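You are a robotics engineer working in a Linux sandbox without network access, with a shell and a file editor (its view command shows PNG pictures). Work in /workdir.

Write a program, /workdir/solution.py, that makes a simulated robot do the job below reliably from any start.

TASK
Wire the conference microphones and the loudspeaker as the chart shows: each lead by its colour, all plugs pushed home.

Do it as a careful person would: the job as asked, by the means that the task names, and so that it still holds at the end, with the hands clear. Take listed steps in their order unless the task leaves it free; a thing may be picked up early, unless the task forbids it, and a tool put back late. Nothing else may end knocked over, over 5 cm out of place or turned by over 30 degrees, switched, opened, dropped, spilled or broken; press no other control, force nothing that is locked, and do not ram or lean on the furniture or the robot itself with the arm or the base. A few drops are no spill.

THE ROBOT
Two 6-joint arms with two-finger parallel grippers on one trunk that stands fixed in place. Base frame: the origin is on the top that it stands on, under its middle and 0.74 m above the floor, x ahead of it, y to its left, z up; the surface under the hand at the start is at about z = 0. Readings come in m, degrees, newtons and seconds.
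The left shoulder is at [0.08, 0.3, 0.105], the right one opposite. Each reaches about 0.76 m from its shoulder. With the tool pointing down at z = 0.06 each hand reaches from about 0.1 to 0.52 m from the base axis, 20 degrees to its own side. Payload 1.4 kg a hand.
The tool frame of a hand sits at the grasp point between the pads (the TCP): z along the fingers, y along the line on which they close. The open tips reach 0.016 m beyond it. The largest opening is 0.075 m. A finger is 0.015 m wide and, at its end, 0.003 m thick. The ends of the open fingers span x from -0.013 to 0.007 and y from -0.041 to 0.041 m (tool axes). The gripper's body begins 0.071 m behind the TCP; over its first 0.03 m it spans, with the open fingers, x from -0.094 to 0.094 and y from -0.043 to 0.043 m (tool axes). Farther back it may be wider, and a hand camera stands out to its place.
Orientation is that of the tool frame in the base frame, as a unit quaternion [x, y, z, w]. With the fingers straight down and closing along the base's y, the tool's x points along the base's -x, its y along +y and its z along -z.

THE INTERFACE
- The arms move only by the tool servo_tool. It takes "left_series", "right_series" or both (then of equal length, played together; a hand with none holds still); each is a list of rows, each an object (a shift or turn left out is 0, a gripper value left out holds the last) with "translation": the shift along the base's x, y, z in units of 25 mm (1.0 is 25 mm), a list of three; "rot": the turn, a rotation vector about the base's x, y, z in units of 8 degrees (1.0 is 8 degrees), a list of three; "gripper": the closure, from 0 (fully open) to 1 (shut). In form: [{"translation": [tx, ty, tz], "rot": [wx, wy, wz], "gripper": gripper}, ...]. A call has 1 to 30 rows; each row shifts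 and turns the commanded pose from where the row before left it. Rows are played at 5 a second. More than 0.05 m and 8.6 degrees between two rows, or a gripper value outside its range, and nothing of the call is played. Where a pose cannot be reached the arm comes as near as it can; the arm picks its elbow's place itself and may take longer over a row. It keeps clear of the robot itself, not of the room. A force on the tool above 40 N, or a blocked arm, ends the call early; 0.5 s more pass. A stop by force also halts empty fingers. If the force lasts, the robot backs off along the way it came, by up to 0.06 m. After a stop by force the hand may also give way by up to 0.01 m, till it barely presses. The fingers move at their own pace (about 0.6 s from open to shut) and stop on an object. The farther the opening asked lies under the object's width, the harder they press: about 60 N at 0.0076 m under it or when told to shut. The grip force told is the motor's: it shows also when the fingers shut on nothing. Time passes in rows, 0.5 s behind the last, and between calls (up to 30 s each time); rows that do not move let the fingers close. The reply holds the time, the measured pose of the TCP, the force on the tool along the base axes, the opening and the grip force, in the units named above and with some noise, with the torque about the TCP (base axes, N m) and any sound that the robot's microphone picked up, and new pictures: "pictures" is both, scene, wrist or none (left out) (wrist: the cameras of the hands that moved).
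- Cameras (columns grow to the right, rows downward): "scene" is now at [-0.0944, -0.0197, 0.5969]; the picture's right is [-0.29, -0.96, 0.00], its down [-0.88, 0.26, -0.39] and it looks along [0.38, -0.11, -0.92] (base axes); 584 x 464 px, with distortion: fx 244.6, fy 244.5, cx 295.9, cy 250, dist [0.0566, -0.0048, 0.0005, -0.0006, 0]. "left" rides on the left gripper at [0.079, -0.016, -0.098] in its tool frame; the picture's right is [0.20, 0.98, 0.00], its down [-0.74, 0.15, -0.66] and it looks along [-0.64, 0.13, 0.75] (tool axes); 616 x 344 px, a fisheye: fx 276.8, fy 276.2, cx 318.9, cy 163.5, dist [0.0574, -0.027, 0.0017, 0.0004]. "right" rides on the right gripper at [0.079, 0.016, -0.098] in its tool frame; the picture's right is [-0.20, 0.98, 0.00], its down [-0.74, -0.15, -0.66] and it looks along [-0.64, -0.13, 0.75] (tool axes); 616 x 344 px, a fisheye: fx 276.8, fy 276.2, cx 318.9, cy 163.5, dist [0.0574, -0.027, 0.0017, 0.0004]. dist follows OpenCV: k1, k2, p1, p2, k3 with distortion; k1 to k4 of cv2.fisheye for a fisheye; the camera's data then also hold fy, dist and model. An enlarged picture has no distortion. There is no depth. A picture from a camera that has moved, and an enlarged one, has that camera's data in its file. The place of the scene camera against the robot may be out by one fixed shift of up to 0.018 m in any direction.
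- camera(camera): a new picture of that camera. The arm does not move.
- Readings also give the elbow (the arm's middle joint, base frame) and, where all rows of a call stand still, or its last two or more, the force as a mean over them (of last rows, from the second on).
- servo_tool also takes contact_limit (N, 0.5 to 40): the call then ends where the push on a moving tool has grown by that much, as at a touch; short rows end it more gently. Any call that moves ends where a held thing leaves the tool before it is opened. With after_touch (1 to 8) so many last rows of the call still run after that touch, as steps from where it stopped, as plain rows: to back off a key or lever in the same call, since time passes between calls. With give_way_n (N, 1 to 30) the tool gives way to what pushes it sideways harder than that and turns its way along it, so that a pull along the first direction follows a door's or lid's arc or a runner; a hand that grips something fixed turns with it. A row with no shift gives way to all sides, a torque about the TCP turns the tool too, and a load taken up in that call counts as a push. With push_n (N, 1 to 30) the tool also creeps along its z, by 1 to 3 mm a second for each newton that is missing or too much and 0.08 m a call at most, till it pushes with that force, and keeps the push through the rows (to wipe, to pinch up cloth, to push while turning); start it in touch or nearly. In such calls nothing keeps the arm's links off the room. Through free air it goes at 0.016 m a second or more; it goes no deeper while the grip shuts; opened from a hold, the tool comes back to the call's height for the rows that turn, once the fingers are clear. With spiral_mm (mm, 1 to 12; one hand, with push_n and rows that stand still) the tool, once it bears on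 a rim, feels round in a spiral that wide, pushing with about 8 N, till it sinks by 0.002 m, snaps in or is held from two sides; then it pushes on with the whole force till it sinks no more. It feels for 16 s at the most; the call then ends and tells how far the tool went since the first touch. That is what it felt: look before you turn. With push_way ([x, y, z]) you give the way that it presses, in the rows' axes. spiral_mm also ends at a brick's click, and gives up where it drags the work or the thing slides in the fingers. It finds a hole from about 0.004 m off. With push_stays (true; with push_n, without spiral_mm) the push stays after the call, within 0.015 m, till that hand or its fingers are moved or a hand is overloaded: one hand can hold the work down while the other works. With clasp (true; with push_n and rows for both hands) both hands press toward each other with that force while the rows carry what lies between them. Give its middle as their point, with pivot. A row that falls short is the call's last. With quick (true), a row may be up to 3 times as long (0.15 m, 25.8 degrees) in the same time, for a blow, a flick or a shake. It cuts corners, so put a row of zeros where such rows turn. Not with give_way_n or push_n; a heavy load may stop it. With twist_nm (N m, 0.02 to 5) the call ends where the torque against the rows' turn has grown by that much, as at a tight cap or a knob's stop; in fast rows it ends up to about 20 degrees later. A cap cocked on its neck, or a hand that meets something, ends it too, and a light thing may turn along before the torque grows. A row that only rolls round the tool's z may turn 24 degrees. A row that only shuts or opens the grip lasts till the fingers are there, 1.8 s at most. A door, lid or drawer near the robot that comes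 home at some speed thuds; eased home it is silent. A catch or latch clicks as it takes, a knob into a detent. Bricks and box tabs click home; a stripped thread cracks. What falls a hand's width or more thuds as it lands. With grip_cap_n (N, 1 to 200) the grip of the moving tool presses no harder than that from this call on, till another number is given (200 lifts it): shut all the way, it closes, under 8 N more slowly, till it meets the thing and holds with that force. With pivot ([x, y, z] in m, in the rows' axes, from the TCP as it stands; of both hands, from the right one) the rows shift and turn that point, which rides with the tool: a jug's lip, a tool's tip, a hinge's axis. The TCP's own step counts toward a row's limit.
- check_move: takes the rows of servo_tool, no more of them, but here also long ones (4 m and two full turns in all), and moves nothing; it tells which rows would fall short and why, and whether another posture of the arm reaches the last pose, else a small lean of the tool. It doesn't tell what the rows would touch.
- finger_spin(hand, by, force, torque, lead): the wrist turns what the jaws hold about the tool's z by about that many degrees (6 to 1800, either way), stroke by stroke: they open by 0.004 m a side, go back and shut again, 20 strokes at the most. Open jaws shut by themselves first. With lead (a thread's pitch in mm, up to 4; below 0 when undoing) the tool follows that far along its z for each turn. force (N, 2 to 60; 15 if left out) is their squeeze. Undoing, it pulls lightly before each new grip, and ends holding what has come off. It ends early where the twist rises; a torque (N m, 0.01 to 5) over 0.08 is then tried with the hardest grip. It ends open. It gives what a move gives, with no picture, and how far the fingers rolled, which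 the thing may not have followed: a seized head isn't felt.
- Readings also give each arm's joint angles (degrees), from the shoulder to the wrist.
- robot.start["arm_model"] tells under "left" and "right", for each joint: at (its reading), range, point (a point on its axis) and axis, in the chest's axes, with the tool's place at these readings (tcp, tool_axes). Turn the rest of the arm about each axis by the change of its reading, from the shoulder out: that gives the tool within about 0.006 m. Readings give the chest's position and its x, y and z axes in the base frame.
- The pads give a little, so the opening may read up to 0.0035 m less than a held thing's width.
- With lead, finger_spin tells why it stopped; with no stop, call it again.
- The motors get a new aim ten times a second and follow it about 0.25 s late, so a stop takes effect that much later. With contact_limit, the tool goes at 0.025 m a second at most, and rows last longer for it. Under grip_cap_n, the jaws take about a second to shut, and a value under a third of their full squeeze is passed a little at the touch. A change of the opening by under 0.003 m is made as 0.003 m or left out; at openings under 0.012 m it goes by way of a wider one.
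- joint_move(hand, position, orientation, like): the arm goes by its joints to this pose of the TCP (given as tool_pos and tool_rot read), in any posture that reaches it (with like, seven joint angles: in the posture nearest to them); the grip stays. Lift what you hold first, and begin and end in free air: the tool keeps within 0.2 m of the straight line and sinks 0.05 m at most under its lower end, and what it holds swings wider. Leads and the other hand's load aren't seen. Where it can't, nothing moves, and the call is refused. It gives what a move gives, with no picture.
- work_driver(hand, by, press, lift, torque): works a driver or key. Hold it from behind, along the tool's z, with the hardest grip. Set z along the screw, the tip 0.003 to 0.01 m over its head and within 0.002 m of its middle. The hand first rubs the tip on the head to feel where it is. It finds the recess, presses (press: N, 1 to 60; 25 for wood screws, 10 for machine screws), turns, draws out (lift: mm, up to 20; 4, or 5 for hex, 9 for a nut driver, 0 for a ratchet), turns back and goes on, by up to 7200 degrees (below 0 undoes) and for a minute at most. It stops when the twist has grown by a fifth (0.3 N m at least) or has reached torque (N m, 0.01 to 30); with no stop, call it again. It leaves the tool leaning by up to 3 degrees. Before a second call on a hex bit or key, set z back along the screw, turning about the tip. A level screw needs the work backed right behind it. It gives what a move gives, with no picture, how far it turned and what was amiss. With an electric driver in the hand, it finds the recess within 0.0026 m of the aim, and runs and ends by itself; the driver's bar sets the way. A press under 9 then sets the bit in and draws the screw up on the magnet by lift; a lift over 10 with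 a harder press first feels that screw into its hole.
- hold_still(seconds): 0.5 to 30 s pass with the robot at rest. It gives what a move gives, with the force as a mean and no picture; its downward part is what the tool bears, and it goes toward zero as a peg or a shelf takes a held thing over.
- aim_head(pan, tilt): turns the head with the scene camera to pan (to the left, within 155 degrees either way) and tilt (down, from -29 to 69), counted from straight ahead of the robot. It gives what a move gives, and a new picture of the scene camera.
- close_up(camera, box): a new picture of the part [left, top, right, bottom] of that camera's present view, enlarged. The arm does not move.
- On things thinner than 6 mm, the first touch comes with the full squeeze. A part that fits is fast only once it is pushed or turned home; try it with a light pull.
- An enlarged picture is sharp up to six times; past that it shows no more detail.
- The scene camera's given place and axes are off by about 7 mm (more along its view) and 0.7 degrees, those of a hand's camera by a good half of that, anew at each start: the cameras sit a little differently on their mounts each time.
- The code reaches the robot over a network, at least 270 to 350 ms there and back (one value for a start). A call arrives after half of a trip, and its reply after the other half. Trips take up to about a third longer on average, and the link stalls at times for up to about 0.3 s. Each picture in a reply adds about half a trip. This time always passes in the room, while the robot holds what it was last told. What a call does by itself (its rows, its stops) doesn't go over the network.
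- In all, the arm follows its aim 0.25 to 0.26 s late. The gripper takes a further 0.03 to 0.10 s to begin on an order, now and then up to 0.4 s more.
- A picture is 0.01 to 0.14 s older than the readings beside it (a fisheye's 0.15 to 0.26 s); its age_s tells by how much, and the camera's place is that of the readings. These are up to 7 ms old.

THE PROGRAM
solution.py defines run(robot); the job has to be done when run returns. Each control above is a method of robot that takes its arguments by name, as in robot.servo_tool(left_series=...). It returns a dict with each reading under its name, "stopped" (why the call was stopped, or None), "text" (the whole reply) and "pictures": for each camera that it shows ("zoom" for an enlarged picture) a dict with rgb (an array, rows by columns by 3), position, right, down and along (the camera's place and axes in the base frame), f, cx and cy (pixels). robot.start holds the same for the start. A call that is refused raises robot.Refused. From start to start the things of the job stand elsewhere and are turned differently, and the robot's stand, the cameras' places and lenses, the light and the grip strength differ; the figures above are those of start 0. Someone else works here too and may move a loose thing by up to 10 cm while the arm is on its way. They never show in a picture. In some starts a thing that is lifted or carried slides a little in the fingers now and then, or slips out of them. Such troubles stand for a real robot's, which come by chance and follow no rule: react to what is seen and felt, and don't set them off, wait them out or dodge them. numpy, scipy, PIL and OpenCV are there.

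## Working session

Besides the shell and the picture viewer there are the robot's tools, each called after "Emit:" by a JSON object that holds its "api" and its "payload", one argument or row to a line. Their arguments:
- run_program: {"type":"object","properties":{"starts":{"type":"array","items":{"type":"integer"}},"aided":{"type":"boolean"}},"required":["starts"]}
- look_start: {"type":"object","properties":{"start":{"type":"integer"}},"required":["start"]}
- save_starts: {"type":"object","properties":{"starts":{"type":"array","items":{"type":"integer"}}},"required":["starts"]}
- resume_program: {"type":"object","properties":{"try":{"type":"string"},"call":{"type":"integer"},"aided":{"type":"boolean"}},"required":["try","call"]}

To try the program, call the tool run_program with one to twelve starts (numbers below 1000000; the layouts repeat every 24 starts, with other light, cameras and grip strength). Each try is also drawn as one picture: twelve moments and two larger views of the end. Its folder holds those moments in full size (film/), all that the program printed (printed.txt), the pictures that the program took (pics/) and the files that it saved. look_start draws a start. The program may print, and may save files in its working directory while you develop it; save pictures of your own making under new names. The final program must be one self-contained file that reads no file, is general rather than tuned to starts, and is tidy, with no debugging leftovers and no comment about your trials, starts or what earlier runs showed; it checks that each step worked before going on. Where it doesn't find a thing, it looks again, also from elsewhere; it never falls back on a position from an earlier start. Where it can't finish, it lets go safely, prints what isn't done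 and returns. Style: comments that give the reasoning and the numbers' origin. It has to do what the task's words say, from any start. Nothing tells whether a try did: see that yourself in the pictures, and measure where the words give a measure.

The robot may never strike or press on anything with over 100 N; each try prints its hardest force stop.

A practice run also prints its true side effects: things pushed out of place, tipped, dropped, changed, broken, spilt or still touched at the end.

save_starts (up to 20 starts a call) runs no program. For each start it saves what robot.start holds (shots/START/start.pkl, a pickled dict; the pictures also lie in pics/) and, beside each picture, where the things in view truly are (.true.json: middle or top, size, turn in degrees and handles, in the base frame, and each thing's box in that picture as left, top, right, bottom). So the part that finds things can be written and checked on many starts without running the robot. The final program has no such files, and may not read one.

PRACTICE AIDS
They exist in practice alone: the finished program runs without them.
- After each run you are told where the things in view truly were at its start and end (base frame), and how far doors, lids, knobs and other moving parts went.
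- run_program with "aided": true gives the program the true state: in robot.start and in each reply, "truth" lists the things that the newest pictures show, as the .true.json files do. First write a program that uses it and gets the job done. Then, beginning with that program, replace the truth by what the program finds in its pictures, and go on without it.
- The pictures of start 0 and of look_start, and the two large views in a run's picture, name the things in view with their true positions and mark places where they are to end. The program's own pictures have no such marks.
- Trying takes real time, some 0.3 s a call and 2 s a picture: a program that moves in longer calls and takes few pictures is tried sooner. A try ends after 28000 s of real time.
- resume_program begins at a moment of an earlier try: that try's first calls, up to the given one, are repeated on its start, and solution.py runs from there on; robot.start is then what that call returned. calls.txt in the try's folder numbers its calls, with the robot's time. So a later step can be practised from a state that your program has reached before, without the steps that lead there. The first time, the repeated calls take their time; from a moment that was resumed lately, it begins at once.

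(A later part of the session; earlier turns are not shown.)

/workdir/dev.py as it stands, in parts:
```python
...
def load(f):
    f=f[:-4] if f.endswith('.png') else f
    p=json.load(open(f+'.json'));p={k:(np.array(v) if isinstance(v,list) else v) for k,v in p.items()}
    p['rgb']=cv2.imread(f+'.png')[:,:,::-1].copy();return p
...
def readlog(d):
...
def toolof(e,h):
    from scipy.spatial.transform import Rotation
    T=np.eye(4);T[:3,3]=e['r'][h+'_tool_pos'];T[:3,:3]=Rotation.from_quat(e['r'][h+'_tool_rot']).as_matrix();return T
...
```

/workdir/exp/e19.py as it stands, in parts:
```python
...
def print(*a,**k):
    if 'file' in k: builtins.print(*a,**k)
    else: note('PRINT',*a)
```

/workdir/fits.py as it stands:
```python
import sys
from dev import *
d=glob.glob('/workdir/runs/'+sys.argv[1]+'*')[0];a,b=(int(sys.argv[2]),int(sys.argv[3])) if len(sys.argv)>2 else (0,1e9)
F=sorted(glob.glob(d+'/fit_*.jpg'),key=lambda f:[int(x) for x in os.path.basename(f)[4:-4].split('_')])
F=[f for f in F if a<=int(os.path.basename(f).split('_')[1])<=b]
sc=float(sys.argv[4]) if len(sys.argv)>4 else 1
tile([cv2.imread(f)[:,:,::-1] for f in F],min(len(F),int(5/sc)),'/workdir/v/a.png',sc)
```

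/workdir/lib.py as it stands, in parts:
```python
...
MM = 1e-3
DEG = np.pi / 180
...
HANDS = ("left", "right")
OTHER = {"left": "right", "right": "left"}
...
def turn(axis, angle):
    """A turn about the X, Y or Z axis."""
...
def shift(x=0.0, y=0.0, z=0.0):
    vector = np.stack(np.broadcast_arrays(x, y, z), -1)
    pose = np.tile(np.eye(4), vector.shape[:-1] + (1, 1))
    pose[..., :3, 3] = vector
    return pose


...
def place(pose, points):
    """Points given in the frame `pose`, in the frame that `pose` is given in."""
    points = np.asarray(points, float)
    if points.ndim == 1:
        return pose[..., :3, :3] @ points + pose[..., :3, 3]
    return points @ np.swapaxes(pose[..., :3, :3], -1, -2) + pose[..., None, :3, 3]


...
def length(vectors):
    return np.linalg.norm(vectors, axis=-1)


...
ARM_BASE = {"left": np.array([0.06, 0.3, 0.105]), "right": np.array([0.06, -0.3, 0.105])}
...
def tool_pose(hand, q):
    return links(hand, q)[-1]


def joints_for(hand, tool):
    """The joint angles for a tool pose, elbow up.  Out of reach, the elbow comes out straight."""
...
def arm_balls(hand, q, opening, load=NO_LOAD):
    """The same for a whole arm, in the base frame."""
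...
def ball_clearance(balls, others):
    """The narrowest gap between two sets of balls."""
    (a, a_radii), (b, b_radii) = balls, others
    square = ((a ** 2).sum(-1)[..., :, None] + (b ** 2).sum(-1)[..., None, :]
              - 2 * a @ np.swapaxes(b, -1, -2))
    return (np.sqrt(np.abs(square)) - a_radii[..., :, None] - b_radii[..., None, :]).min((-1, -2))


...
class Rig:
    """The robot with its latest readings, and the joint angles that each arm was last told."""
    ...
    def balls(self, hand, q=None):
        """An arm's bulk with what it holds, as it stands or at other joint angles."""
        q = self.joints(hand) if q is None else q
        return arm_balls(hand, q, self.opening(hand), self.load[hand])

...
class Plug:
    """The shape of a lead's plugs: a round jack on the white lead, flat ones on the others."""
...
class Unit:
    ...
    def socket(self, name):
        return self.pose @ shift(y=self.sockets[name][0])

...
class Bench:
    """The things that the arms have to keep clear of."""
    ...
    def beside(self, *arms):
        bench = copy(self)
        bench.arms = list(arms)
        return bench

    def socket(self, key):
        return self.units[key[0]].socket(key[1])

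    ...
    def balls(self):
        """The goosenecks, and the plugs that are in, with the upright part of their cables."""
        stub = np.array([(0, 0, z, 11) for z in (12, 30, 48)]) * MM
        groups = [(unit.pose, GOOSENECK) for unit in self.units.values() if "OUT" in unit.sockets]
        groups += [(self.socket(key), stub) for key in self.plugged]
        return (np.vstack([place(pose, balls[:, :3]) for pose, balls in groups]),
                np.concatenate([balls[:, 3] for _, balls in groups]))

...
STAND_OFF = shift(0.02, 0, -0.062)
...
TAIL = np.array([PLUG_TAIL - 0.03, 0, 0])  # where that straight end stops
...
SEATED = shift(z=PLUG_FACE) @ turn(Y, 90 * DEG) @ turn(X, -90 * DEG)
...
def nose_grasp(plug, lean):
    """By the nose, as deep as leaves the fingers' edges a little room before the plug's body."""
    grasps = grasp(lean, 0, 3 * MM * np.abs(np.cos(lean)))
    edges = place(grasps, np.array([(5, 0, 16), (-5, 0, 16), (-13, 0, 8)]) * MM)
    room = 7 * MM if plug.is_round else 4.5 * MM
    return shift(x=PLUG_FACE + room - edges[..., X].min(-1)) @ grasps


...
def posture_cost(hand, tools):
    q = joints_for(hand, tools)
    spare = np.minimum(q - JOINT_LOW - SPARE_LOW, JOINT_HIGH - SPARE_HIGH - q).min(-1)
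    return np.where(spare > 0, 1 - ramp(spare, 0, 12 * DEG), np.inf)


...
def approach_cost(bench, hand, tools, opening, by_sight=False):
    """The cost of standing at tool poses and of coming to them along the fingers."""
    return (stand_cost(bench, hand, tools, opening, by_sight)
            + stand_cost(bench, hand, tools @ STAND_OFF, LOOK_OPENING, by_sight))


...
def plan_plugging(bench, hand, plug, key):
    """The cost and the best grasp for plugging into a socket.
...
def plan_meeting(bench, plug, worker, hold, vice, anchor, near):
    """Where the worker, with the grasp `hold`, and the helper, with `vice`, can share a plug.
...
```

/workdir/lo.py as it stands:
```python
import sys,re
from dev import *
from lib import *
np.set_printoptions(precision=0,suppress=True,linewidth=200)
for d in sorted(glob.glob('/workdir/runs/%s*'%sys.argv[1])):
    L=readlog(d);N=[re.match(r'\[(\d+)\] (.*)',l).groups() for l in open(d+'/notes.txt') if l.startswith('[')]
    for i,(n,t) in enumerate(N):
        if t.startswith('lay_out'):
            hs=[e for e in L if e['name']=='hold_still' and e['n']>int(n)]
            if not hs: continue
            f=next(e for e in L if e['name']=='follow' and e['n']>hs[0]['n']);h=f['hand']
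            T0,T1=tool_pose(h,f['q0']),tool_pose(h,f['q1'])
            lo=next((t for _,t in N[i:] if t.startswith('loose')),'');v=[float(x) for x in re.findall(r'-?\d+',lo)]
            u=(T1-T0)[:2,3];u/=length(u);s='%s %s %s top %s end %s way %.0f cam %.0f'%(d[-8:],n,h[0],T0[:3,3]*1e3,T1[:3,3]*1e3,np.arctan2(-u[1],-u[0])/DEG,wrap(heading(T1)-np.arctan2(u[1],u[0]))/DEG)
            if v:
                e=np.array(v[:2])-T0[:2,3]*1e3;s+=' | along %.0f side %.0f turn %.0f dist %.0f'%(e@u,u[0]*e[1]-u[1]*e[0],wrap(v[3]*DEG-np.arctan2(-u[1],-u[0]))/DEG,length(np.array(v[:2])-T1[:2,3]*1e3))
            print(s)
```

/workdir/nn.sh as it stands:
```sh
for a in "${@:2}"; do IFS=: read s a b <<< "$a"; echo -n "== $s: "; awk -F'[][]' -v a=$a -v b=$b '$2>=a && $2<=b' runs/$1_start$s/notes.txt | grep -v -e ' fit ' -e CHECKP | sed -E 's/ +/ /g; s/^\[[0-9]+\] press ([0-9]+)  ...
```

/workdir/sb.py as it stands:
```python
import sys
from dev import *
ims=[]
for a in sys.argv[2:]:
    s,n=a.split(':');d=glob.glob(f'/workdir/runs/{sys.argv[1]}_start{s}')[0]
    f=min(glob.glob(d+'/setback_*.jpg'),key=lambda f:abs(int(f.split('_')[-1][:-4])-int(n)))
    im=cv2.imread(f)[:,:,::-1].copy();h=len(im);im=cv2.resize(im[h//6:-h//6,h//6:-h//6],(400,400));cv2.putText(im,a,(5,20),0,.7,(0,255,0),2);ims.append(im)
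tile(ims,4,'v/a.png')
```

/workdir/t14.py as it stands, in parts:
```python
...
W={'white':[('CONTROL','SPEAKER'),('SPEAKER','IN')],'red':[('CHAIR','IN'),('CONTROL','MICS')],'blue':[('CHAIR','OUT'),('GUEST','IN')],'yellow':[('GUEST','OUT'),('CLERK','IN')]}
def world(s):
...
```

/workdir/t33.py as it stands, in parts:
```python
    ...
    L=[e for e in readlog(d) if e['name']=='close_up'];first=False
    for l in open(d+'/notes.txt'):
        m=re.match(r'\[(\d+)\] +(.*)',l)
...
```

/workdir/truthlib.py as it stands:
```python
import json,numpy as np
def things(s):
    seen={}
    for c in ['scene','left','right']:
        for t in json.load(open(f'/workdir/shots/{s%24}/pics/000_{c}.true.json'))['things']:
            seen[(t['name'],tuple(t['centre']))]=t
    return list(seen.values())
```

```bash
cd /workdir && python3 sb.py 034 1:74 5:69 5:77 23:69 23:79 2:84 9:111 5:148; python3 lo.py 034
```

```text
4_start0 67 r top [ 99. -68. 372.] end [ 324. -413.   60.] way 123 cam -48 | along 182 side 7 turn 35 dist 229
4_start1 68 r top [125. -74. 369.] end [ 309. -435.   58.] way 117 cam -48 | along 197 side -11 turn 39 dist 208
4_start1 76 r top [281. -85. 370.] end [ 253. -494.   59.] way 86 cam -34 | along 121 side -3 turn 25 dist 289
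4_start2 66 r top [277. -72. 368.] end [ 340. -472.   59.] way 99 cam -33 | along 151 side -32 turn 26 dist 257
_start23 63 l top [ 213. -166.  363.] end [359. 216.  65.] way -111 cam -0 | along 124 side 20 turn -8 dist 286
_start23 71 l top [ 139. -126.  365.] end [209. 276.  67.] way -100 cam 0 | along 136 side 24 turn -5 dist 273
_start23 82 l top [ 148. -130.  363.] end [328. 237.  66.] way -116 cam 6 | along 141 side 43 turn -16 dist 272
4_start3 69 r top [218.  38. 371.] end [ -79. -247.   58.] way 44 cam 17 | along 129 side 37 turn -23 dist 285
4_start5 63 l top [157. -84. 374.] end [206. 322.  60.] way -97 cam 7 | along 260 side -9 turn -5 dist 149
4_start5 71 l top [278. -52. 366.] end [286. 359.  61.] way -91 cam 8 | along 194 side -4 turn -11 dist 217
4_start5 79 l top [245. -63. 369.] end [206. 344.  61.] way -85 cam 3 | along 228 side -0 turn -17 dist 181
4_start9 64 r top [289.  90. 368.] end [ 316. -324.   61.] way 94 cam -1 | along 121 side -38 turn 11 dist 297
```

View /workdir/v/a.png

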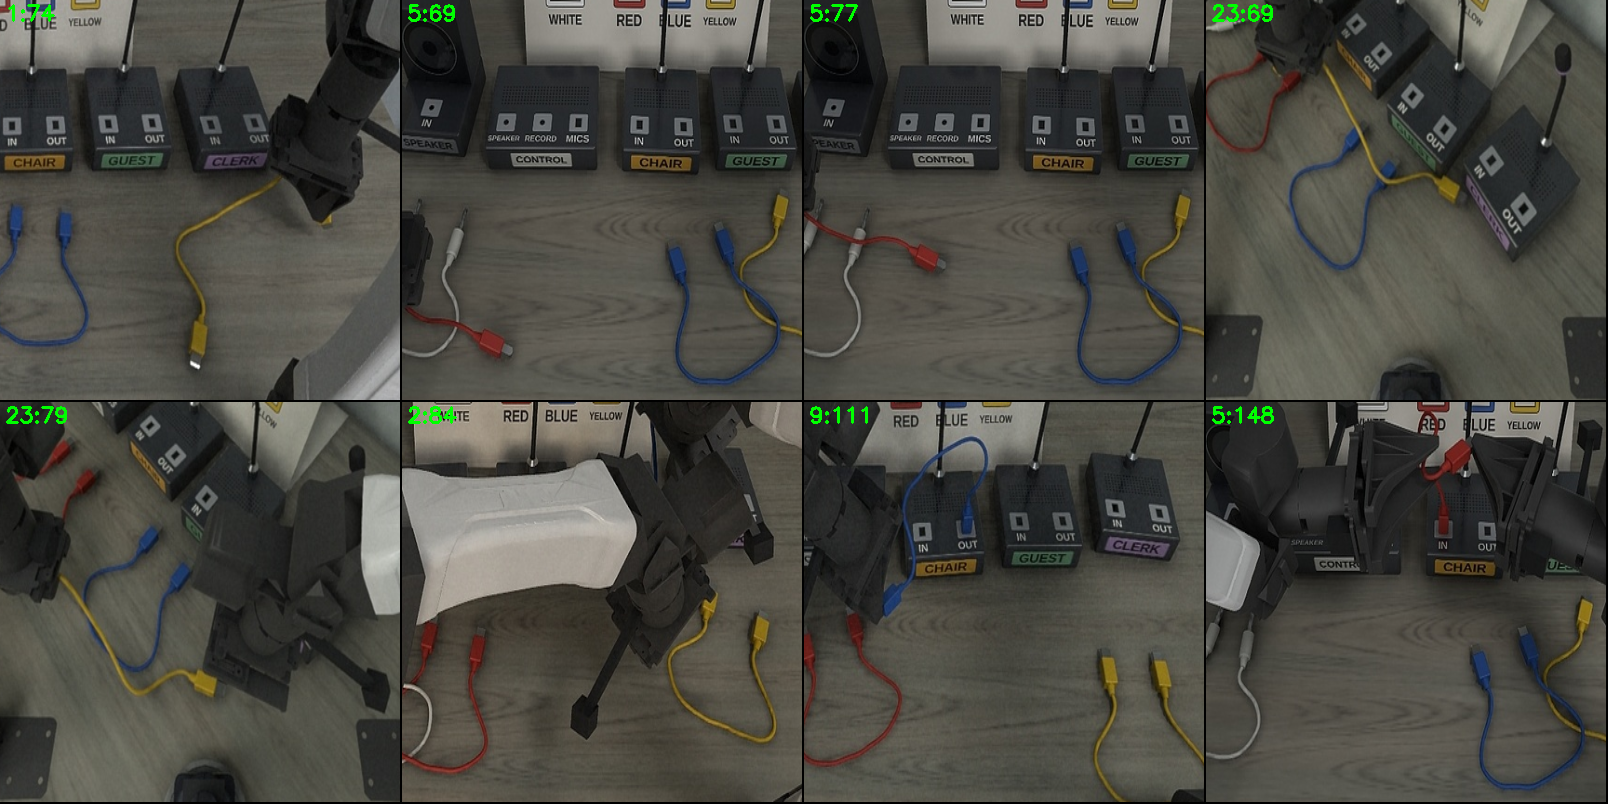

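```bash
cd /workdir && cat t32.py t14.py dev.py | head -150
```

```text
from t14 import *
def e3(p): return '%s y%.0f d%.0f'%(np.round(p[:3,3]*100).astype(int),heading(p)/DEG,-np.arcsin(p[2,0])/DEG)
for s in map(int,sys.argv[1:]):
    b,PL=world(s)
    b.clutter=np.array([[5,5,0.]])
    for c in W:
        pl=Plug(c);t=time.time();out=[]
        C={h:[plan_plugging(b,h,pl,k) for k in W[c]] for h in HANDS}
        out.append(' '.join('%s %.0f,%.0f'%(h[0],C[h][0][0],C[h][1][0]) for h in HANDS))
        for w in sorted(HANDS,key=lambda h:C[h][0][0]+C[h][1][0])[:1]:
          try:
            h=OTHER[w]
            keys=sorted(W[c],key=lambda k:length(b.socket(k)[:3,3]-ARM_BASE[h]))
            fin=[plan_plugging(b,w,pl,k)[1] for k in keys]
            k=cheapest([plan_pick(b,w,pl,p,{'body':0}) for p in PL[c]])
            kn=cheapest([plan_pick(b,h,pl,p,{'nose':0}) for p in PL[c]])
            out.append('pick %.1f %s nose %.1f'%(k.cost,gd(k.grasp),kn.cost))
            near=np.mean(PL[c],0)[:3,3]
            R=plan_regrip(b,pl,w,k.grasp,fin[0],None,near);out.append('re %.1f'%R.cost)
            arc,spot=plan_lay_out(b,w,pl,near)
            d=spot-arc[-1][:3,3];P=shift(*spot)@turn(Z,np.arctan2(d[1],d[0]))
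            kb=plan_pick(b.beside(arm_balls(w,joints_for(w,arc[-1]),.015)),h,pl,P,{'nose':0})
            out.append('out %s B %.1f %s'%(e3(P),kb.cost,gd(kb.grasp)))
            seat=plan_seat(b,w,pl,keys[0],inverse(fin[0]))
            work=b.socket(keys[0])@seat@fin[0]
            T=plan_waiting(b,h,inverse(kb.grasp),keys[0],work);out.append('wait %s'%e3(T@inverse(kb.grasp)))
            anc=place(b.socket(keys[0])@SEATED,TAIL)
            m=plan_meeting(b,pl,w,fin[1],kb.grasp,anc,None);out.append('meet %.1f'%m.cost+(' %s L%.0f'%(e3(m.pose),100*length(place(m.pose,TAIL)-anc)) if m.cost<np.inf else ''))
          except Setback as e: out.append(str(e))
        print(s,c[0],' | '.join(out),'%.0fs'%(time.time()-t),flush=True)
from dev import *
from lib import *
from truthlib import things
import time,sys
NM={'SPEAKER':'loudspeaker','CONTROL':'control unit','CHAIR':'chair microphone','GUEST':'guest microphone','CLERK':'clerk microphone'}
W={'white':[('CONTROL','SPEAKER'),('SPEAKER','IN')],'red':[('CHAIR','IN'),('CONTROL','MICS')],'blue':[('CHAIR','OUT'),('GUEST','IN')],'yellow':[('GUEST','OUT'),('CLERK','IN')]}
def world(s):
    T=things(s);D={t['name']:t for t in T};b=Bench()
    for n in b.units:
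        if NM[n] in D: t=D[NM[n]];b.units[n].pose=shift(*t['centre'][:2],.042)@turn(Z,(t['yaw']+90)*DEG)@shift(x=-.0286)
    if s in (20,23):
        d=glob.glob('runs/01[12]_start%d'%s)[0];S=[]
        V=[View(load(e['file'])) for e in readlog(d) if e['name']=='close_up'][:6]
        for v,m in zip(V,itertools.product((.25,.52),(-.34,0,.34))): S+=sight_units(v,m,.3,make_units().values())
        F=best_sightings(S);off=b.units['CONTROL'].pose[:3,3]-F['CONTROL'].pose[:3,3]
        for n in F: b.units[n].pose=shift(*off)@F[n].pose
    if b.units['CHAIR'].pose is None:
        P=b.units['GUEST'].pose.copy();P[:3,3]=.54*P[:3,3]+.46*b.units['CONTROL'].pose[:3,3];b.units['CHAIR'].pose=P
    b.mark_row()
    PL={c:[shift(*t['centre'][:2],.0075)@turn(Z,(t['yaw']+90)*DEG) for t in T if t['name']==c+' plug'] for c in W}
    return b,PL
def desc(H,w):
    v=H[0].grasps[OTHER[w]]
    return 'q%d s%d '%(abs(v[1,1])<.5,round(np.arccos(-v[0,2])/DEG))+' '.join('%s y%.0f d%.0f'%(np.round(m.pose[:3,3]*100).astype(int),heading(m.pose)/DEG,-np.arcsin(m.pose[2,0])/DEG) for m in H)
def gd(g): return 'lean %d'%round(np.arctan2(g[0,2],-g[0,0])/DEG%360)
if __name__=='__main__':
  for s in map(int,sys.argv[1:]):
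    b,PL=world(s)
    for c in W:
        pl=Plug(c);P=sorted(PL[c],key=lambda p:p[1,3]*(1 if c in('white','red') else -1))
        for i,key in enumerate(W[c]):
            out=[];t=time.time()
            K={h:plan_pick(b,h,pl,P[i],key) for h in HANDS};h=min(K,key=lambda h:K[h].cost);k=K[h]
            out.append('%s %.1f %s %s'%(h[0],k.cost,gd(k.grasp),k.part))
            try:
                if k.cost>DETOUR:
                    T=plan_lay_down(b,h,pl,inverse(k.grasp),place((b.socket(W[c][0])+b.socket(W[c][1]))/2,[-.12,0,-.035]),None);Q=T@inverse(k.grasp)
                    Q=shift(*Q[:2,3],.0075)@turn(Z,heading(Q));k2=plan_pick(b,h,pl,Q,key)
                    out.append('%s h%d lay %s h%d -> %.1f %s'%(P[i][:2,3]*100,heading(P[i])/DEG,Q[:2,3]*100,heading(Q)/DEG,k2.cost,gd(k2.grasp)))
                elif c!='white':
                    c1,fin=plan_plugging(b,h,pl,key)
                    H=plan_hand_over(b,h,k.grasp,fin,place(b.socket(W[c][0])@SEATED,TAIL) if i else P[1][:3,3],i==1)
                    out.append('%.1f %s %.1f %.1f %s sight %s'%(c1,gd(fin),H[0].cost,H[1].cost,desc(H,h),np.array([(m.pose@m.grasps[t])[2,:3]@LINE_OF_SIGHT for m,t in zip(H,(OTHER[h],h))])))
            except Setback as e: out.append(str(e))
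            print(s,c[0],i,' | '.join(out),'%.1fs'%(time.time()-t))
import json,numpy as np,cv2,glob
def load(f):
    f=f[:-4] if f.endswith('.png') else f
    p=json.load(open(f+'.json'));p={k:(np.array(v) if isinstance(v,list) else v) for k,v in p.items()}
    p['rgb']=cv2.imread(f+'.png')[:,:,::-1].copy();return p
def proj(p,P):
    d=np.asarray(P)-p['position'];z=d@p['along']
    return np.stack([p['cx']+p['f']*(d@p['right'])/z,p['cy']+p['f']*(d@p['down'])/z],-1)
def rect(p,x0,x1,y0,y1,z,res):
    X,Y=np.meshgrid(np.arange(x1,x0,-res),np.arange(y1,y0,-res),indexing='ij')
    uv=proj(p,np.stack([X,Y,0*X+z],-1)).astype(np.float32)
    return cv2.remap(p['rgb'],uv[...,0],uv[...,1],cv2.INTER_CUBIC)
def save(f,im): cv2.imwrite(f,im[:,:,::-1] if im.ndim==3 else im)
def last(k=1): return sorted(glob.glob('/workdir/runs/*'))[-k]
def plot(series,w=420,h=260,title='',dots=False):
    """series: list of (x,y)"""
    im=np.full((h,w,3),255,np.uint8);X=np.concatenate([np.ravel(s[0]) for s in series]);Y=np.concatenate([np.ravel(s[1]) for s in series])
    x0,x1,y0,y1=X.min(),X.max()+1e-9,Y.min(),Y.max()+1e-9
    C=[(200,0,0),(0,0,220),(0,150,0),(200,130,0),(150,0,150),(0,150,150)]
    for k,(x,y) in enumerate(series):
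        P=np.stack([40+(np.array(x)-x0)/(x1-x0)*(w-50),h-20-(np.array(y)-y0)/(y1-y0)*(h-35)],1).astype(np.int32)
        if not dots: cv2.polylines(im,[P],False,C[k%6],1,cv2.LINE_AA)
        for p in P: cv2.circle(im,tuple(map(int,p)),1,C[k%6],-1)
    for t,p in ((f'{y1:.3g}',(0,20)),(f'{y0:.3g}',(0,h-20)),(f'{x0:.3g}',(35,h-5)),(f'{x1:.3g}',(w-45,h-5)),(title,(w//2-30,12))): cv2.putText(im,t,p,0,.4,(0,0,0))
    return im
import pickle,os
def readlog(d):
    out=[]
    with open(d+'/log.pkl','rb') as f:
        while True:
            try: out.append(pickle.load(f))
            except EOFError: break
    zs=sorted(glob.glob(d+'/pics/*_zoom.png'),key=lambda f:int(os.path.basename(f).split('_')[0]))
    es=[e for e in out if e['name']=='close_up']
    for e,z in zip(es,zs[len(zs)-len(es):] if len(zs)>=len(es) else zs): e['file']=z
    return out
def toolof(e,h):
    from scipy.spatial.transform import Rotation
    T=np.eye(4);T[:3,3]=e['r'][h+'_tool_pos'];T[:3,:3]=Rotation.from_quat(e['r'][h+'_tool_rot']).as_matrix();return T
def tile(ims,cols,out=None,scale=1):
    ims=[np.clip(i if i.ndim==3 else np.dstack([i]*3),0,255).astype(np.uint8) for i in ims]
    if scale!=1: ims=[cv2.resize(i,None,fx=scale,fy=scale,interpolation=cv2.INTER_AREA if scale<1 else cv2.INTER_CUBIC) for i in ims]
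    h=max(i.shape[0] for i in ims)+2;w=max(i.shape[1] for i in ims)+2
    W=np.zeros((h*((len(ims)+cols-1)//cols),w*cols,3),np.uint8)
    for k,i in enumerate(ims): W[k//cols*h:k//cols*h+i.shape[0],k%cols*w:k%cols*w+i.shape[1]]=i
    if out: save(out,W)
    return W
np.set_printoptions(precision=1,suppress=True,linewidth=200)
def drawfit(im,view,shape,pose,col=(0,255,0),k=1,off=(0,0)):
    import lib
    P,n,_=shape.outline(view,pose)
    for p in (view.pixels(lib.place(pose,P))-off+.5)*k-.5:
        x,y=int(round(p[0])),int(round(p[1]))
        if 0<=x<im.shape[1] and 0<=y<im.shape[0]: im[y,x]=col
def cropfit(view,shape,pose,half=.035,size=300,text='',gain=1.3,more=()):
    c=view.pixels(pose[:3,3]);h=half*view.scale(pose[:3,3]);k=size/(2*h);off=c-h
    im=cv2.warpAffine(view.rgb,np.array([[k,0,(-off[0]+.5)*k-.5],[0,k,(-off[1]+.5)*k-.5]]),(size,size),flags=cv2.INTER_CUBIC)
    im=np.clip(im*gain,0,255).astype(np.uint8)
    if shape is not None: drawfit(im,view,shape,pose,k=k,off=off)
    for sh,p,col in more: drawfit(im,view,sh,p,col,k=k,off=off)
    cv2.putText(im,text,(2,12),0,.4,(255,255,255));return im
def locates(run):
    import lib
    d='/workdir/runs/'+run[:-1] if run.endswith('/') else glob.glob('/workdir/runs/'+run+'*')[0];f=None;out=[]
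    for e in readlog(d):
        if e['name']=='close_up': f=e
        if e['name']=='locate' and 'file' in f:
            e['file']=f['file'];e['camera']=f['k']['camera'];e['call']=f;e['run']=d;out.append(e)
    return out
def viewof(e):
    import lib
    p=load(e['file']);return lib.View(p,e['cam']@np.linalg.inv(lib.View(p).pose))
def shapeof(e):
    import lib
    return lib.Plug(e['shape']) if e['shape'].islower() else lib.make_units()[e['shape']]
```

```bash
cd /workdir && cat > t34.py <<'E'
from t14 import *
# meeting costs with anchor by nose grasp (quarter, lean)
G=[(0,210),(0,222),(0,-25),(0,-40),(1,210),(1,-25),(0,-90),(1,-90)]
print(G)
for s in map(int,sys.argv[1:]):
    b,PL=world(s)
    for c in W:
        pl=Plug(c)
        C={h:[plan_plugging(b,h,pl,k) for k in W[c]] for h in HANDS}
        for w in HANDS:
            if C[w][0][0]+C[w][1][0]>min(C[h][0][0]+C[h][1][0] for h in HANDS)+6: continue
            h=OTHER[w]
            keys=sorted(W[c],key=lambda k:length(b.socket(k)[:3,3]-ARM_BASE[h]))
            fin=plan_plugging(b,w,pl,keys[1])[1];anc=place(b.socket(keys[0])@SEATED,TAIL)
            out=[plan_meeting(b,pl,w,fin,turn(X,q*90*DEG)@nose_grasp(pl,l*DEG),anc,None).cost for q,l in G]
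            print(s,c[0],w[0],'%.0f,%.0f'%(C[w][0][0],C[w][1][0]),'pitch',[round(np.arccos(C[w][i][1][0,2])/DEG) for i in (0,1)],np.array(out),flush=True)
E
time python3 t34.py 0 5 9 20 23
```

```text
[(0, 210), (0, 222), (0, -25), (0, -40), (1, 210), (1, -25), (0, -90), (1, -90)]
0 w l 1,3 pitch [33, 45] [0.2 0.2 0.4 0.4 0.2 0.4 0.3 0.4]
0 r l 3,1 pitch [48, 33] [1.3 1.4 1.5 2.3 4.7 4.2 0.7 2.4]
0 r r 3,1 pitch [48, 33] [1.  1.  1.2 1.4 inf inf 0.5 1.4]
0 b r 3,3 pitch [48, 48] [0.4 0.4 0.6 0.6 7.2 inf 0.3 1.3]
0 y r 3,3 pitch [48, 48] [0.4 0.5 0.8 0.7 inf inf 0.6 1.7]
5 w l 1,3 pitch [33, 45] [0.2 0.2 0.3 0.3 0.3 0.3 0.4 0.4]
5 r l 3,1 pitch [48, 33] [1.2 1.2 1.  1.7 4.6 inf 0.6 2.3]
5 r r 3,2 pitch [48, 36] [1.1 1.  2.1 1.9 inf 8.3 1.1 1.6]
5 b r 3,3 pitch [48, 48] [1.  1.  0.6 0.6 inf inf 0.4 1.3]
5 y r 3,3 pitch [48, 48] [0.6 0.5 0.6 0.7 inf inf 0.4 1.3]
9 w l 1,3 pitch [33, 45] [0.3 0.2 0.3 0.4 0.2 0.3 0.4 0.4]
9 r l 3,1 pitch [48, 33] [1.2 1.2 1.2 1.7 5.3 4.1 0.7 2.4]
9 r r 3,2 pitch [48, 36] [1.1 1.1 3.2 1.8 inf inf 1.2 1.8]
9 b r 3,3 pitch [48, 48] [0.4 0.4 0.7 0.6 inf inf 0.4 1.3]
9 y r 3,3 pitch [48, 48] [0.6 0.4 0.8 0.5 inf inf 0.4 1.3]
20 w l 2,5 pitch [36, 54] [0.8 1.1 0.7 0.9 0.7 0.7 3.1 3.5]
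20 r l 3,1 pitch [48, 33] [0.3 0.6 0.5 0.5 inf inf 2.7 4. ]
20 b l 3,3 pitch [48, 48] [0.4 0.6 0.7 1.  inf inf 1.  1.5]
20 y l 3,3 pitch [48, 48] [1.1 1.1 1.5 1.4 inf inf 2.  2.2]
23 w l 2,4 pitch [36, 54] [0.8 1.  0.8 0.9 0.8 0.8 2.9 3.7]
23 r l 3,1 pitch [48, 33] [0.4 0.7 0.4 0.9 inf inf 5.8 5.4]
23 b l 3,3 pitch [48, 48] [1.2 0.6 0.7 0.9 inf inf 2.  1.7]
23 y l 3,3 pitch [48, 48] [1.1 1.1 1.5 1.5 inf inf 2.3 2.6]
real	1m9.095s
user	1m7.197s
sys	0m2.076s
```

```bash
cd /workdir && cat > state.py <<'E'
"""offline state of a run at a call"""
from dev import *
from lib import *
import lib,re
def state(run,n):
    d='/workdir/runs/'+run
    ck=max((f for f in glob.glob(d+'/ck*.pkl') if int(f.split('ck')[-1][:-4])<=n),key=lambda f:int(f.split('ck')[-1][:-4]))
    st=pickle.load(open(ck,'rb'));b=Bench();b.__dict__.update(st['bench'])
    for k,p in st['units'].items(): b.units[k].pose=p
    L=[e for e in readlog(d) if e['n']<=n];e=[e for e in L if 'r' in e][-1]
    rig=Rig.__new__(Rig);rig.__dict__.update(st['rig']);rig.reading=e['r'];rig.told=e['told']
    if not len(b.clutter): b.clutter=np.array([[5,5,0.]])
    return b,rig,L
def loose(run,n):
    l=[l for l in open('/workdir/runs/'+run+'/notes.txt') if ' loose ' in l and int(l[1:l.index(']')])<=n][-1]
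    v=[float(x) for x in re.findall(r'-?\d+',l)][1:7]
    P=shift(*np.array(v[:3])*MM);P[:3,:3]=Rotation.from_euler('ZYX',v[3:],degrees=True).as_matrix();return P
E
cat > t35.py <<'E'
from state import *
for run,n,h,c in (('034_start5',77,'right','red'),('034_start5',69,'right','red'),('034_start1',74,'left','yellow'),('034_start23',79,'right','yellow')):
    b,rig,L=state(run,n);P=loose(run,n);pl=Plug(c);print(run,n,P[:3,3]*1e3,Rotation.from_matrix(P[:3,:3]).as_euler('ZYX',degrees=True))
    for q in range(4):
      for lean in (-40,-25,0,180,198,210,222):
        T=(P@turn(X,q*90*DEG)@nose_grasp(pl,lean*DEG))[None]
        if T[0,2,2]>-.5: continue
        bb=b.beside(rig.balls(OTHER[h]))
        print(q,lean,joints_for(h,T[0])/DEG,posture_cost(h,T),posture_cost(h,T@STAND_OFF),approach_cost(b,h,T,.03,True),approach_cost(bb,h,T,.03,True),ball_clearance(arm_balls(h,joints_for(h,T),.03),rig.balls(OTHER[h]))*1e3)
E
python3 t35.py
```

```text
034_start5 77 [286. 142.  17.] [-102.   22.  -35.]
0 -25 [  43.2   33.7  116.8    3.9   54.  -159.4] [inf] [inf] [inf] [inf] [145.6]
0 0 [  45.3   43.3   82.8   57.8   40.4 -138.8] [inf] [inf] [inf] [inf] [82.6]
1 0 [ 80.7  33.7 111.7  16.3 -55.9 175.6] [inf] [inf] [inf] [inf] [62.6]
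2 180 [50.  57.1 50.5 72.3 40.6 35. ] [0.3] [inf] [inf] [inf] [85.]
2 198 [46.5 40.5 85.5 35.2 50.1 24. ] [0.] [0.] [inf] [inf] [119.]
3 180 [ 80.2  43.4  86.3  31.4 -55.8  -3.7] [0.] [0.] [inf] [inf] [48.8]
034_start5 69 [197. 173.  16.] [-102.   21.  -51.]
0 0 [  53.7   47.4   83.3   60.3   53.2 -140. ] [inf] [inf] [inf] [inf] [36.3]
1 -25 [  87.8   27.8  135.6  -30.3  -42.2 -169.2] [inf] [inf] [inf] [inf] [59.]
1 0 [ 89.5  31.6 104.7  32.3 -42.2 165.4] [inf] [inf] [inf] [inf] [12.]
2 180 [57.2 61.4 49.6 75.2 53.8 34. ] [0.5] [inf] [inf] [inf] [26.2]
3 180 [ 87.7  43.3  77.6  46.  -41.9 -12.2] [0.] [0.] [inf] [inf] [8.6]
3 198 [ 89.4  30.3 106.9   6.5 -44.1   2.6] [0.] [0.] [inf] [inf] [39.7]
034_start1 74 [ 204. -255.    7.] [156.   0.   5.]
0 -40 [ -91.3   47.7   78.8   31.4   34.6 -117.8] [inf] [inf] [inf] [inf] [-4.5]
0 -25 [ -87.6   49.4   67.    47.6   20.1 -118.2] [inf] [inf] [inf] [inf] [-0.5]
0 0 [ -80.2   72.7   13.8   89.4   -2.8 -123.7] [inf] [inf] [inf] [inf] [4.5]
2 180 [-73.5  74.2  13.8  88.3  -3.2  49.6] [inf] [inf] [inf] [inf] [53.3]
2 198 [-78.   72.4  13.8  79.1  11.6  53.3] [inf] [inf] [inf] [inf] [24.]
2 210 [-81.3  54.8  50.   54.1  22.3  54.4] [0.3] [0.] [3.4] [inf] [7.9]
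2 222 [-84.6  48.   66.3  38.2  33.4  54.1] [0.] [0.] [inf] [inf] [0.]
034_start23 79 [139.  12.   7.] [-105.    3.    3.]
0 -40 [ 79.1 -20.4 173.4 -15.8  -5.1 178.9] [inf] [inf] [inf] [inf] [177.8]
0 -25 [ 78.9 -19.  158.1  13.1  -4.6 177.8] [inf] [inf] [inf] [inf] [139.2]
0 0 [ 78.2  -0.9 131.3  46.8  -3.2 176.8] [inf] [inf] [inf] [inf] [78.2]
2 180 [ 77.4  15.2 111.8  50.2  -3.1  -2.4] [0.] [0.] [0.] [0.] [96.1]
2 198 [ 78.   -0.7 130.7  29.2  -3.9  -1.9] [0.] [0.] [0.5] [0.5] [129.2]
2 210 [ 78.4 -10.2 143.1  14.3  -4.4  -1.3] [0.] [0.] [inf] [inf] [150.]
2 222 [ 78.7 -17.8 155.3  -2.3  -4.8  -0.6] [0.] [0.1] [inf] [inf] [172.2]
```

```bash
cd /workdir && python3 -c "import mujoco" ; cat > t36.py <<'E'
from state import *
import sys
np.set_printoptions(precision=0)
for d in sorted(glob.glob('runs/%s*'%sys.argv[1])):
    N=[re.match(r'\[(\d+)\] (.*)',l).groups() for l in open(d+'/notes.txt') if l.startswith('[')]
    L=readlog(d)
    for i,(n,t) in enumerate(N):
        if t.startswith('travel_tog'):
            m=int(N[i+1][0]);n=int(n);e=[e for e in L if 'r' in e and e['n']==n][0]
            print(d[-8:],n,m,'L',toolof(e,'left')[:3,3]*1e3,'R',toolof(e,'right')[:3,3]*1e3,*['%s%d%s'%(f['hand'][0],len(f['path']),tool_pose(f['hand'],f['q1'])[:3,3]*1e3) for f in L if f['name']=='follow' and n<f['n']<=m])
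E
python3 t36.py 034; ./nn.sh 034 20:31:60; python3 fits.py 034_start20 45 58
```

```text
4_start0 89 93 L [ 166. -204.   68.] R [ 324. -413.   60.] l7[ 244. -124.   83.] r12[ 383. -258.   99.] l11[309.  13. 103.] r8[ 387. -136.  118.]
4_start1 102 105 L [ 247. -176.   66.] R [ 254. -495.   60.] r17[ 382. -308.  110.] l8[299. -82.  97.] r5[ 385. -238.  120.]
4_start2 80 84 L [ 249. -189.   69.] R [ 341. -473.   60.] r15[ 402. -317.  177.] r3[ 405. -277.  165.] r1[ 405. -263.  163.] l16[ 255. -181.   65.]
_start23 100 105 L [327. 238.  65.] R [118.   4.  80.] l14[308.  51. 118.] r9[ 63. -93. 101.] l9[232. -51. 120.] r2[  54. -119.  101.] l1[219. -61. 121.]
4_start3 88 88 L [175. -77.  75.] R [ -79. -248.   59.]
4_start5 97 104 L [206. 344.  62.] R [209. 128.  66.] l5[254. 326.  82.] r8[273.   9.  80.] l14[359. 177. 106.] r8[283. -97.  98.] l8[380.  39. 116.] r3[ 277. -131.  104.] l3[380. -16. 118.]
4_start9 84 87 L [241.  -1.  76.] R [ 316. -324.   61.] r14[ 363. -152.   99.] l5[275.  52.  99.] r3[365. -97. 117.]
== 20: [31] CONNECT white t=30 [32] loose [494 351 7](-54,0,-1) [554 392 7](-53,1,1) [32] pick left body cost 6.8 lean 20 t=30 [45] take left body 13.3 [-1.3 -1. 12.8] lean 20 [46] pass_to right nose t=76 [51] let_go right t=93 [57] SETBACK the plug has moved away from the right hand [58] PRINT Setback with the white lead: the plug has moved a [58] let_go right t=104 [60] lay_down left t=122 
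```

View /workdir/v/a.png

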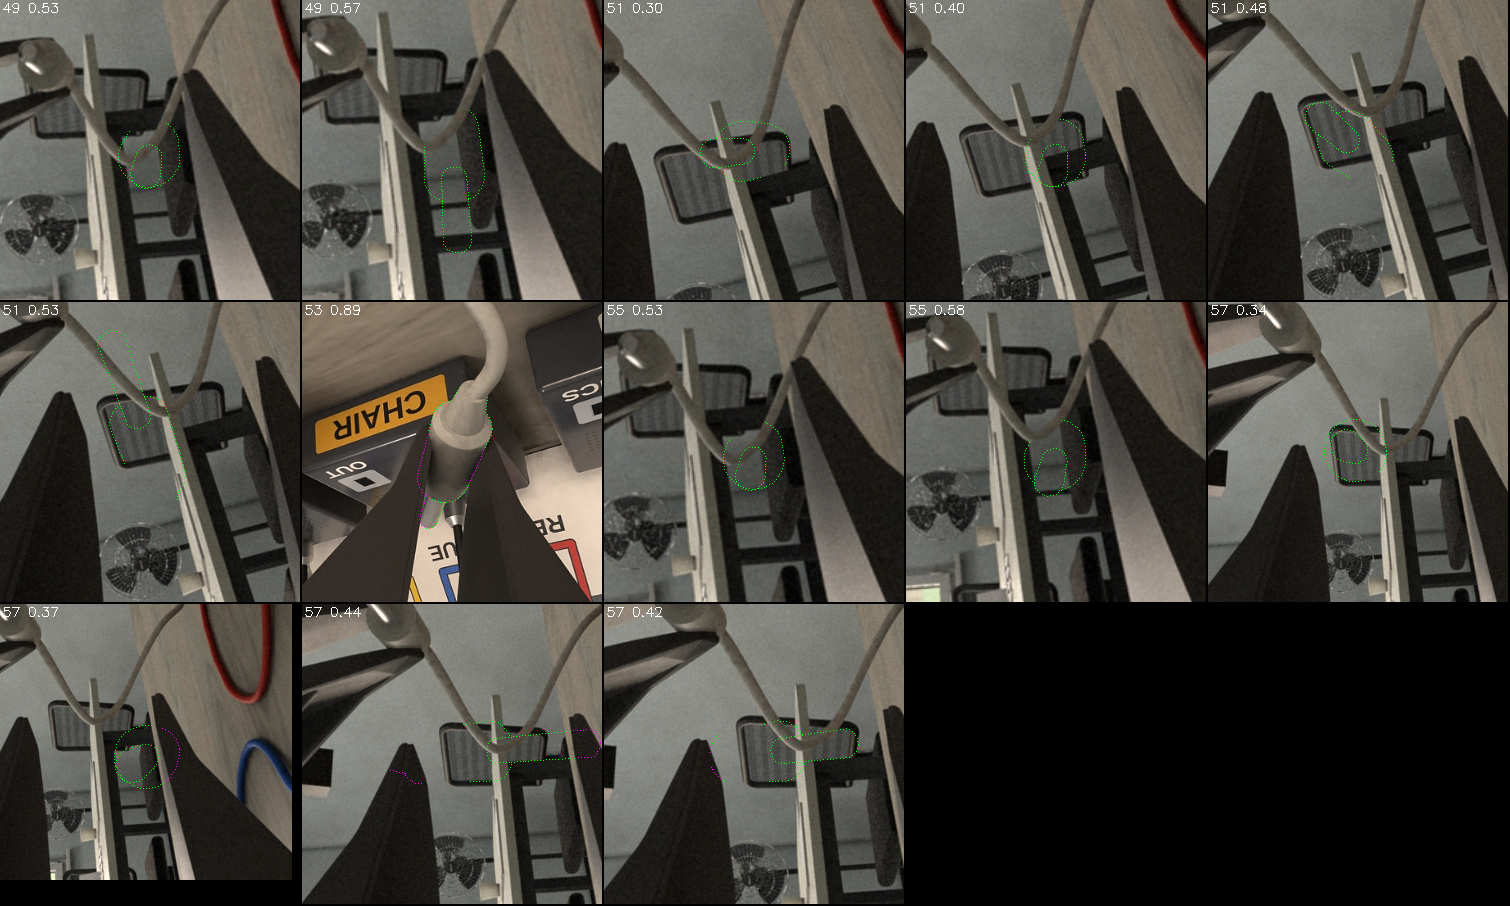

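```bash
cd /workdir && cat > t37.py <<'E'
from state import *
np.set_printoptions(precision=0)
for run,a,b in (('034_start2',78,84),('034_start23',99,105)):
  L=readlog('runs/'+run)
  for f in L:
    if f['name']=='follow' and a<f['n']<=b:
        print(f['hand'],f['q0']/DEG)
        for q in f['path'][3::4]: print('    ',q/DEG,tool_pose(f['hand'],q)[:3,3]*1e3)
E
python3 t37.py; ./nn.sh 034 2:66:84
```

```text
left [-69.  40.  76.  33.   4.  15.]
     [-69.  39.  69.  41.   4.  15.] [ 249. -192.   68.]
right [-24.  14. 104.  62.  -0.  90.]
     [-14.   8. 105.  58.  -7.  76.] [ 368. -441.   94.]
     [ -4.   2. 106.  53. -15.  62.] [ 389. -400.  130.]
     [  7.  -4. 107.  49. -22.  48.] [ 400. -353.  166.]
right [ 13.  -5. 107.  46. -26.  37.]
right [ 19.  -5. 110.  42. -26.  24.]
left [-69.  39.  67.  43.   4.  15.]
     [-59.  30.  81.  38.  -8.  17.] [ 279. -137.   76.]
     [-50.  21.  96.  32. -20.  19.] [293. -81.  84.]
     [-40.  11. 110.  27. -32.  20.] [293. -26.  92.]
     [-30.   2. 124.  21. -43.  22.] [278.  26.  98.]
right [ 82.  -7. 136.  19. -13. -30.]
     [ 82. -10. 129.  29. -13. -30.] [117.   6.  74.]
left [-23.   1. 117.  61.   0. -88.]
     [-31.  -0. 116.  53.   3. -65.] [337. 192.  81.]
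     [-39.  -2. 114.  46.   6. -43.] [336. 136.  98.]
     [-47.  -3. 113.  38.   9. -20.] [323.  72. 120.]
right [ 82. -10. 127.  32. -12. -30.]
     [ 80. -19. 135.  37.  -9. -48.] [ 99. -37.  70.]
     [ 92. -38. 141.  49. -18. -75.] [ 64. -85.  94.]
left [-51.  -3. 114.  36.   9. -15.]
     [-58.  -4. 117.  27.  10.  -5.] [281.   2. 116.]
     [-66.  -4. 119.  20.  11.   5.] [242. -40. 117.]
right [ 95. -42. 142.  52. -22. -81.]
left [-68.  -4. 120.  18.  11.   8.]
== 2: [66] lay_out right t=126 [72] loose [268 -226 7](125,-1,-1) [72] pick left nose cost 0.0 lean -150 t=152 [79] take left nose 10.2 [-23.4 0.9 27.4] lean -150 [80] travel_together t=170 [84] EXTRA None {'left hand out of reach, approached as far  [84] SETBACK the hands are in each other's way 
```

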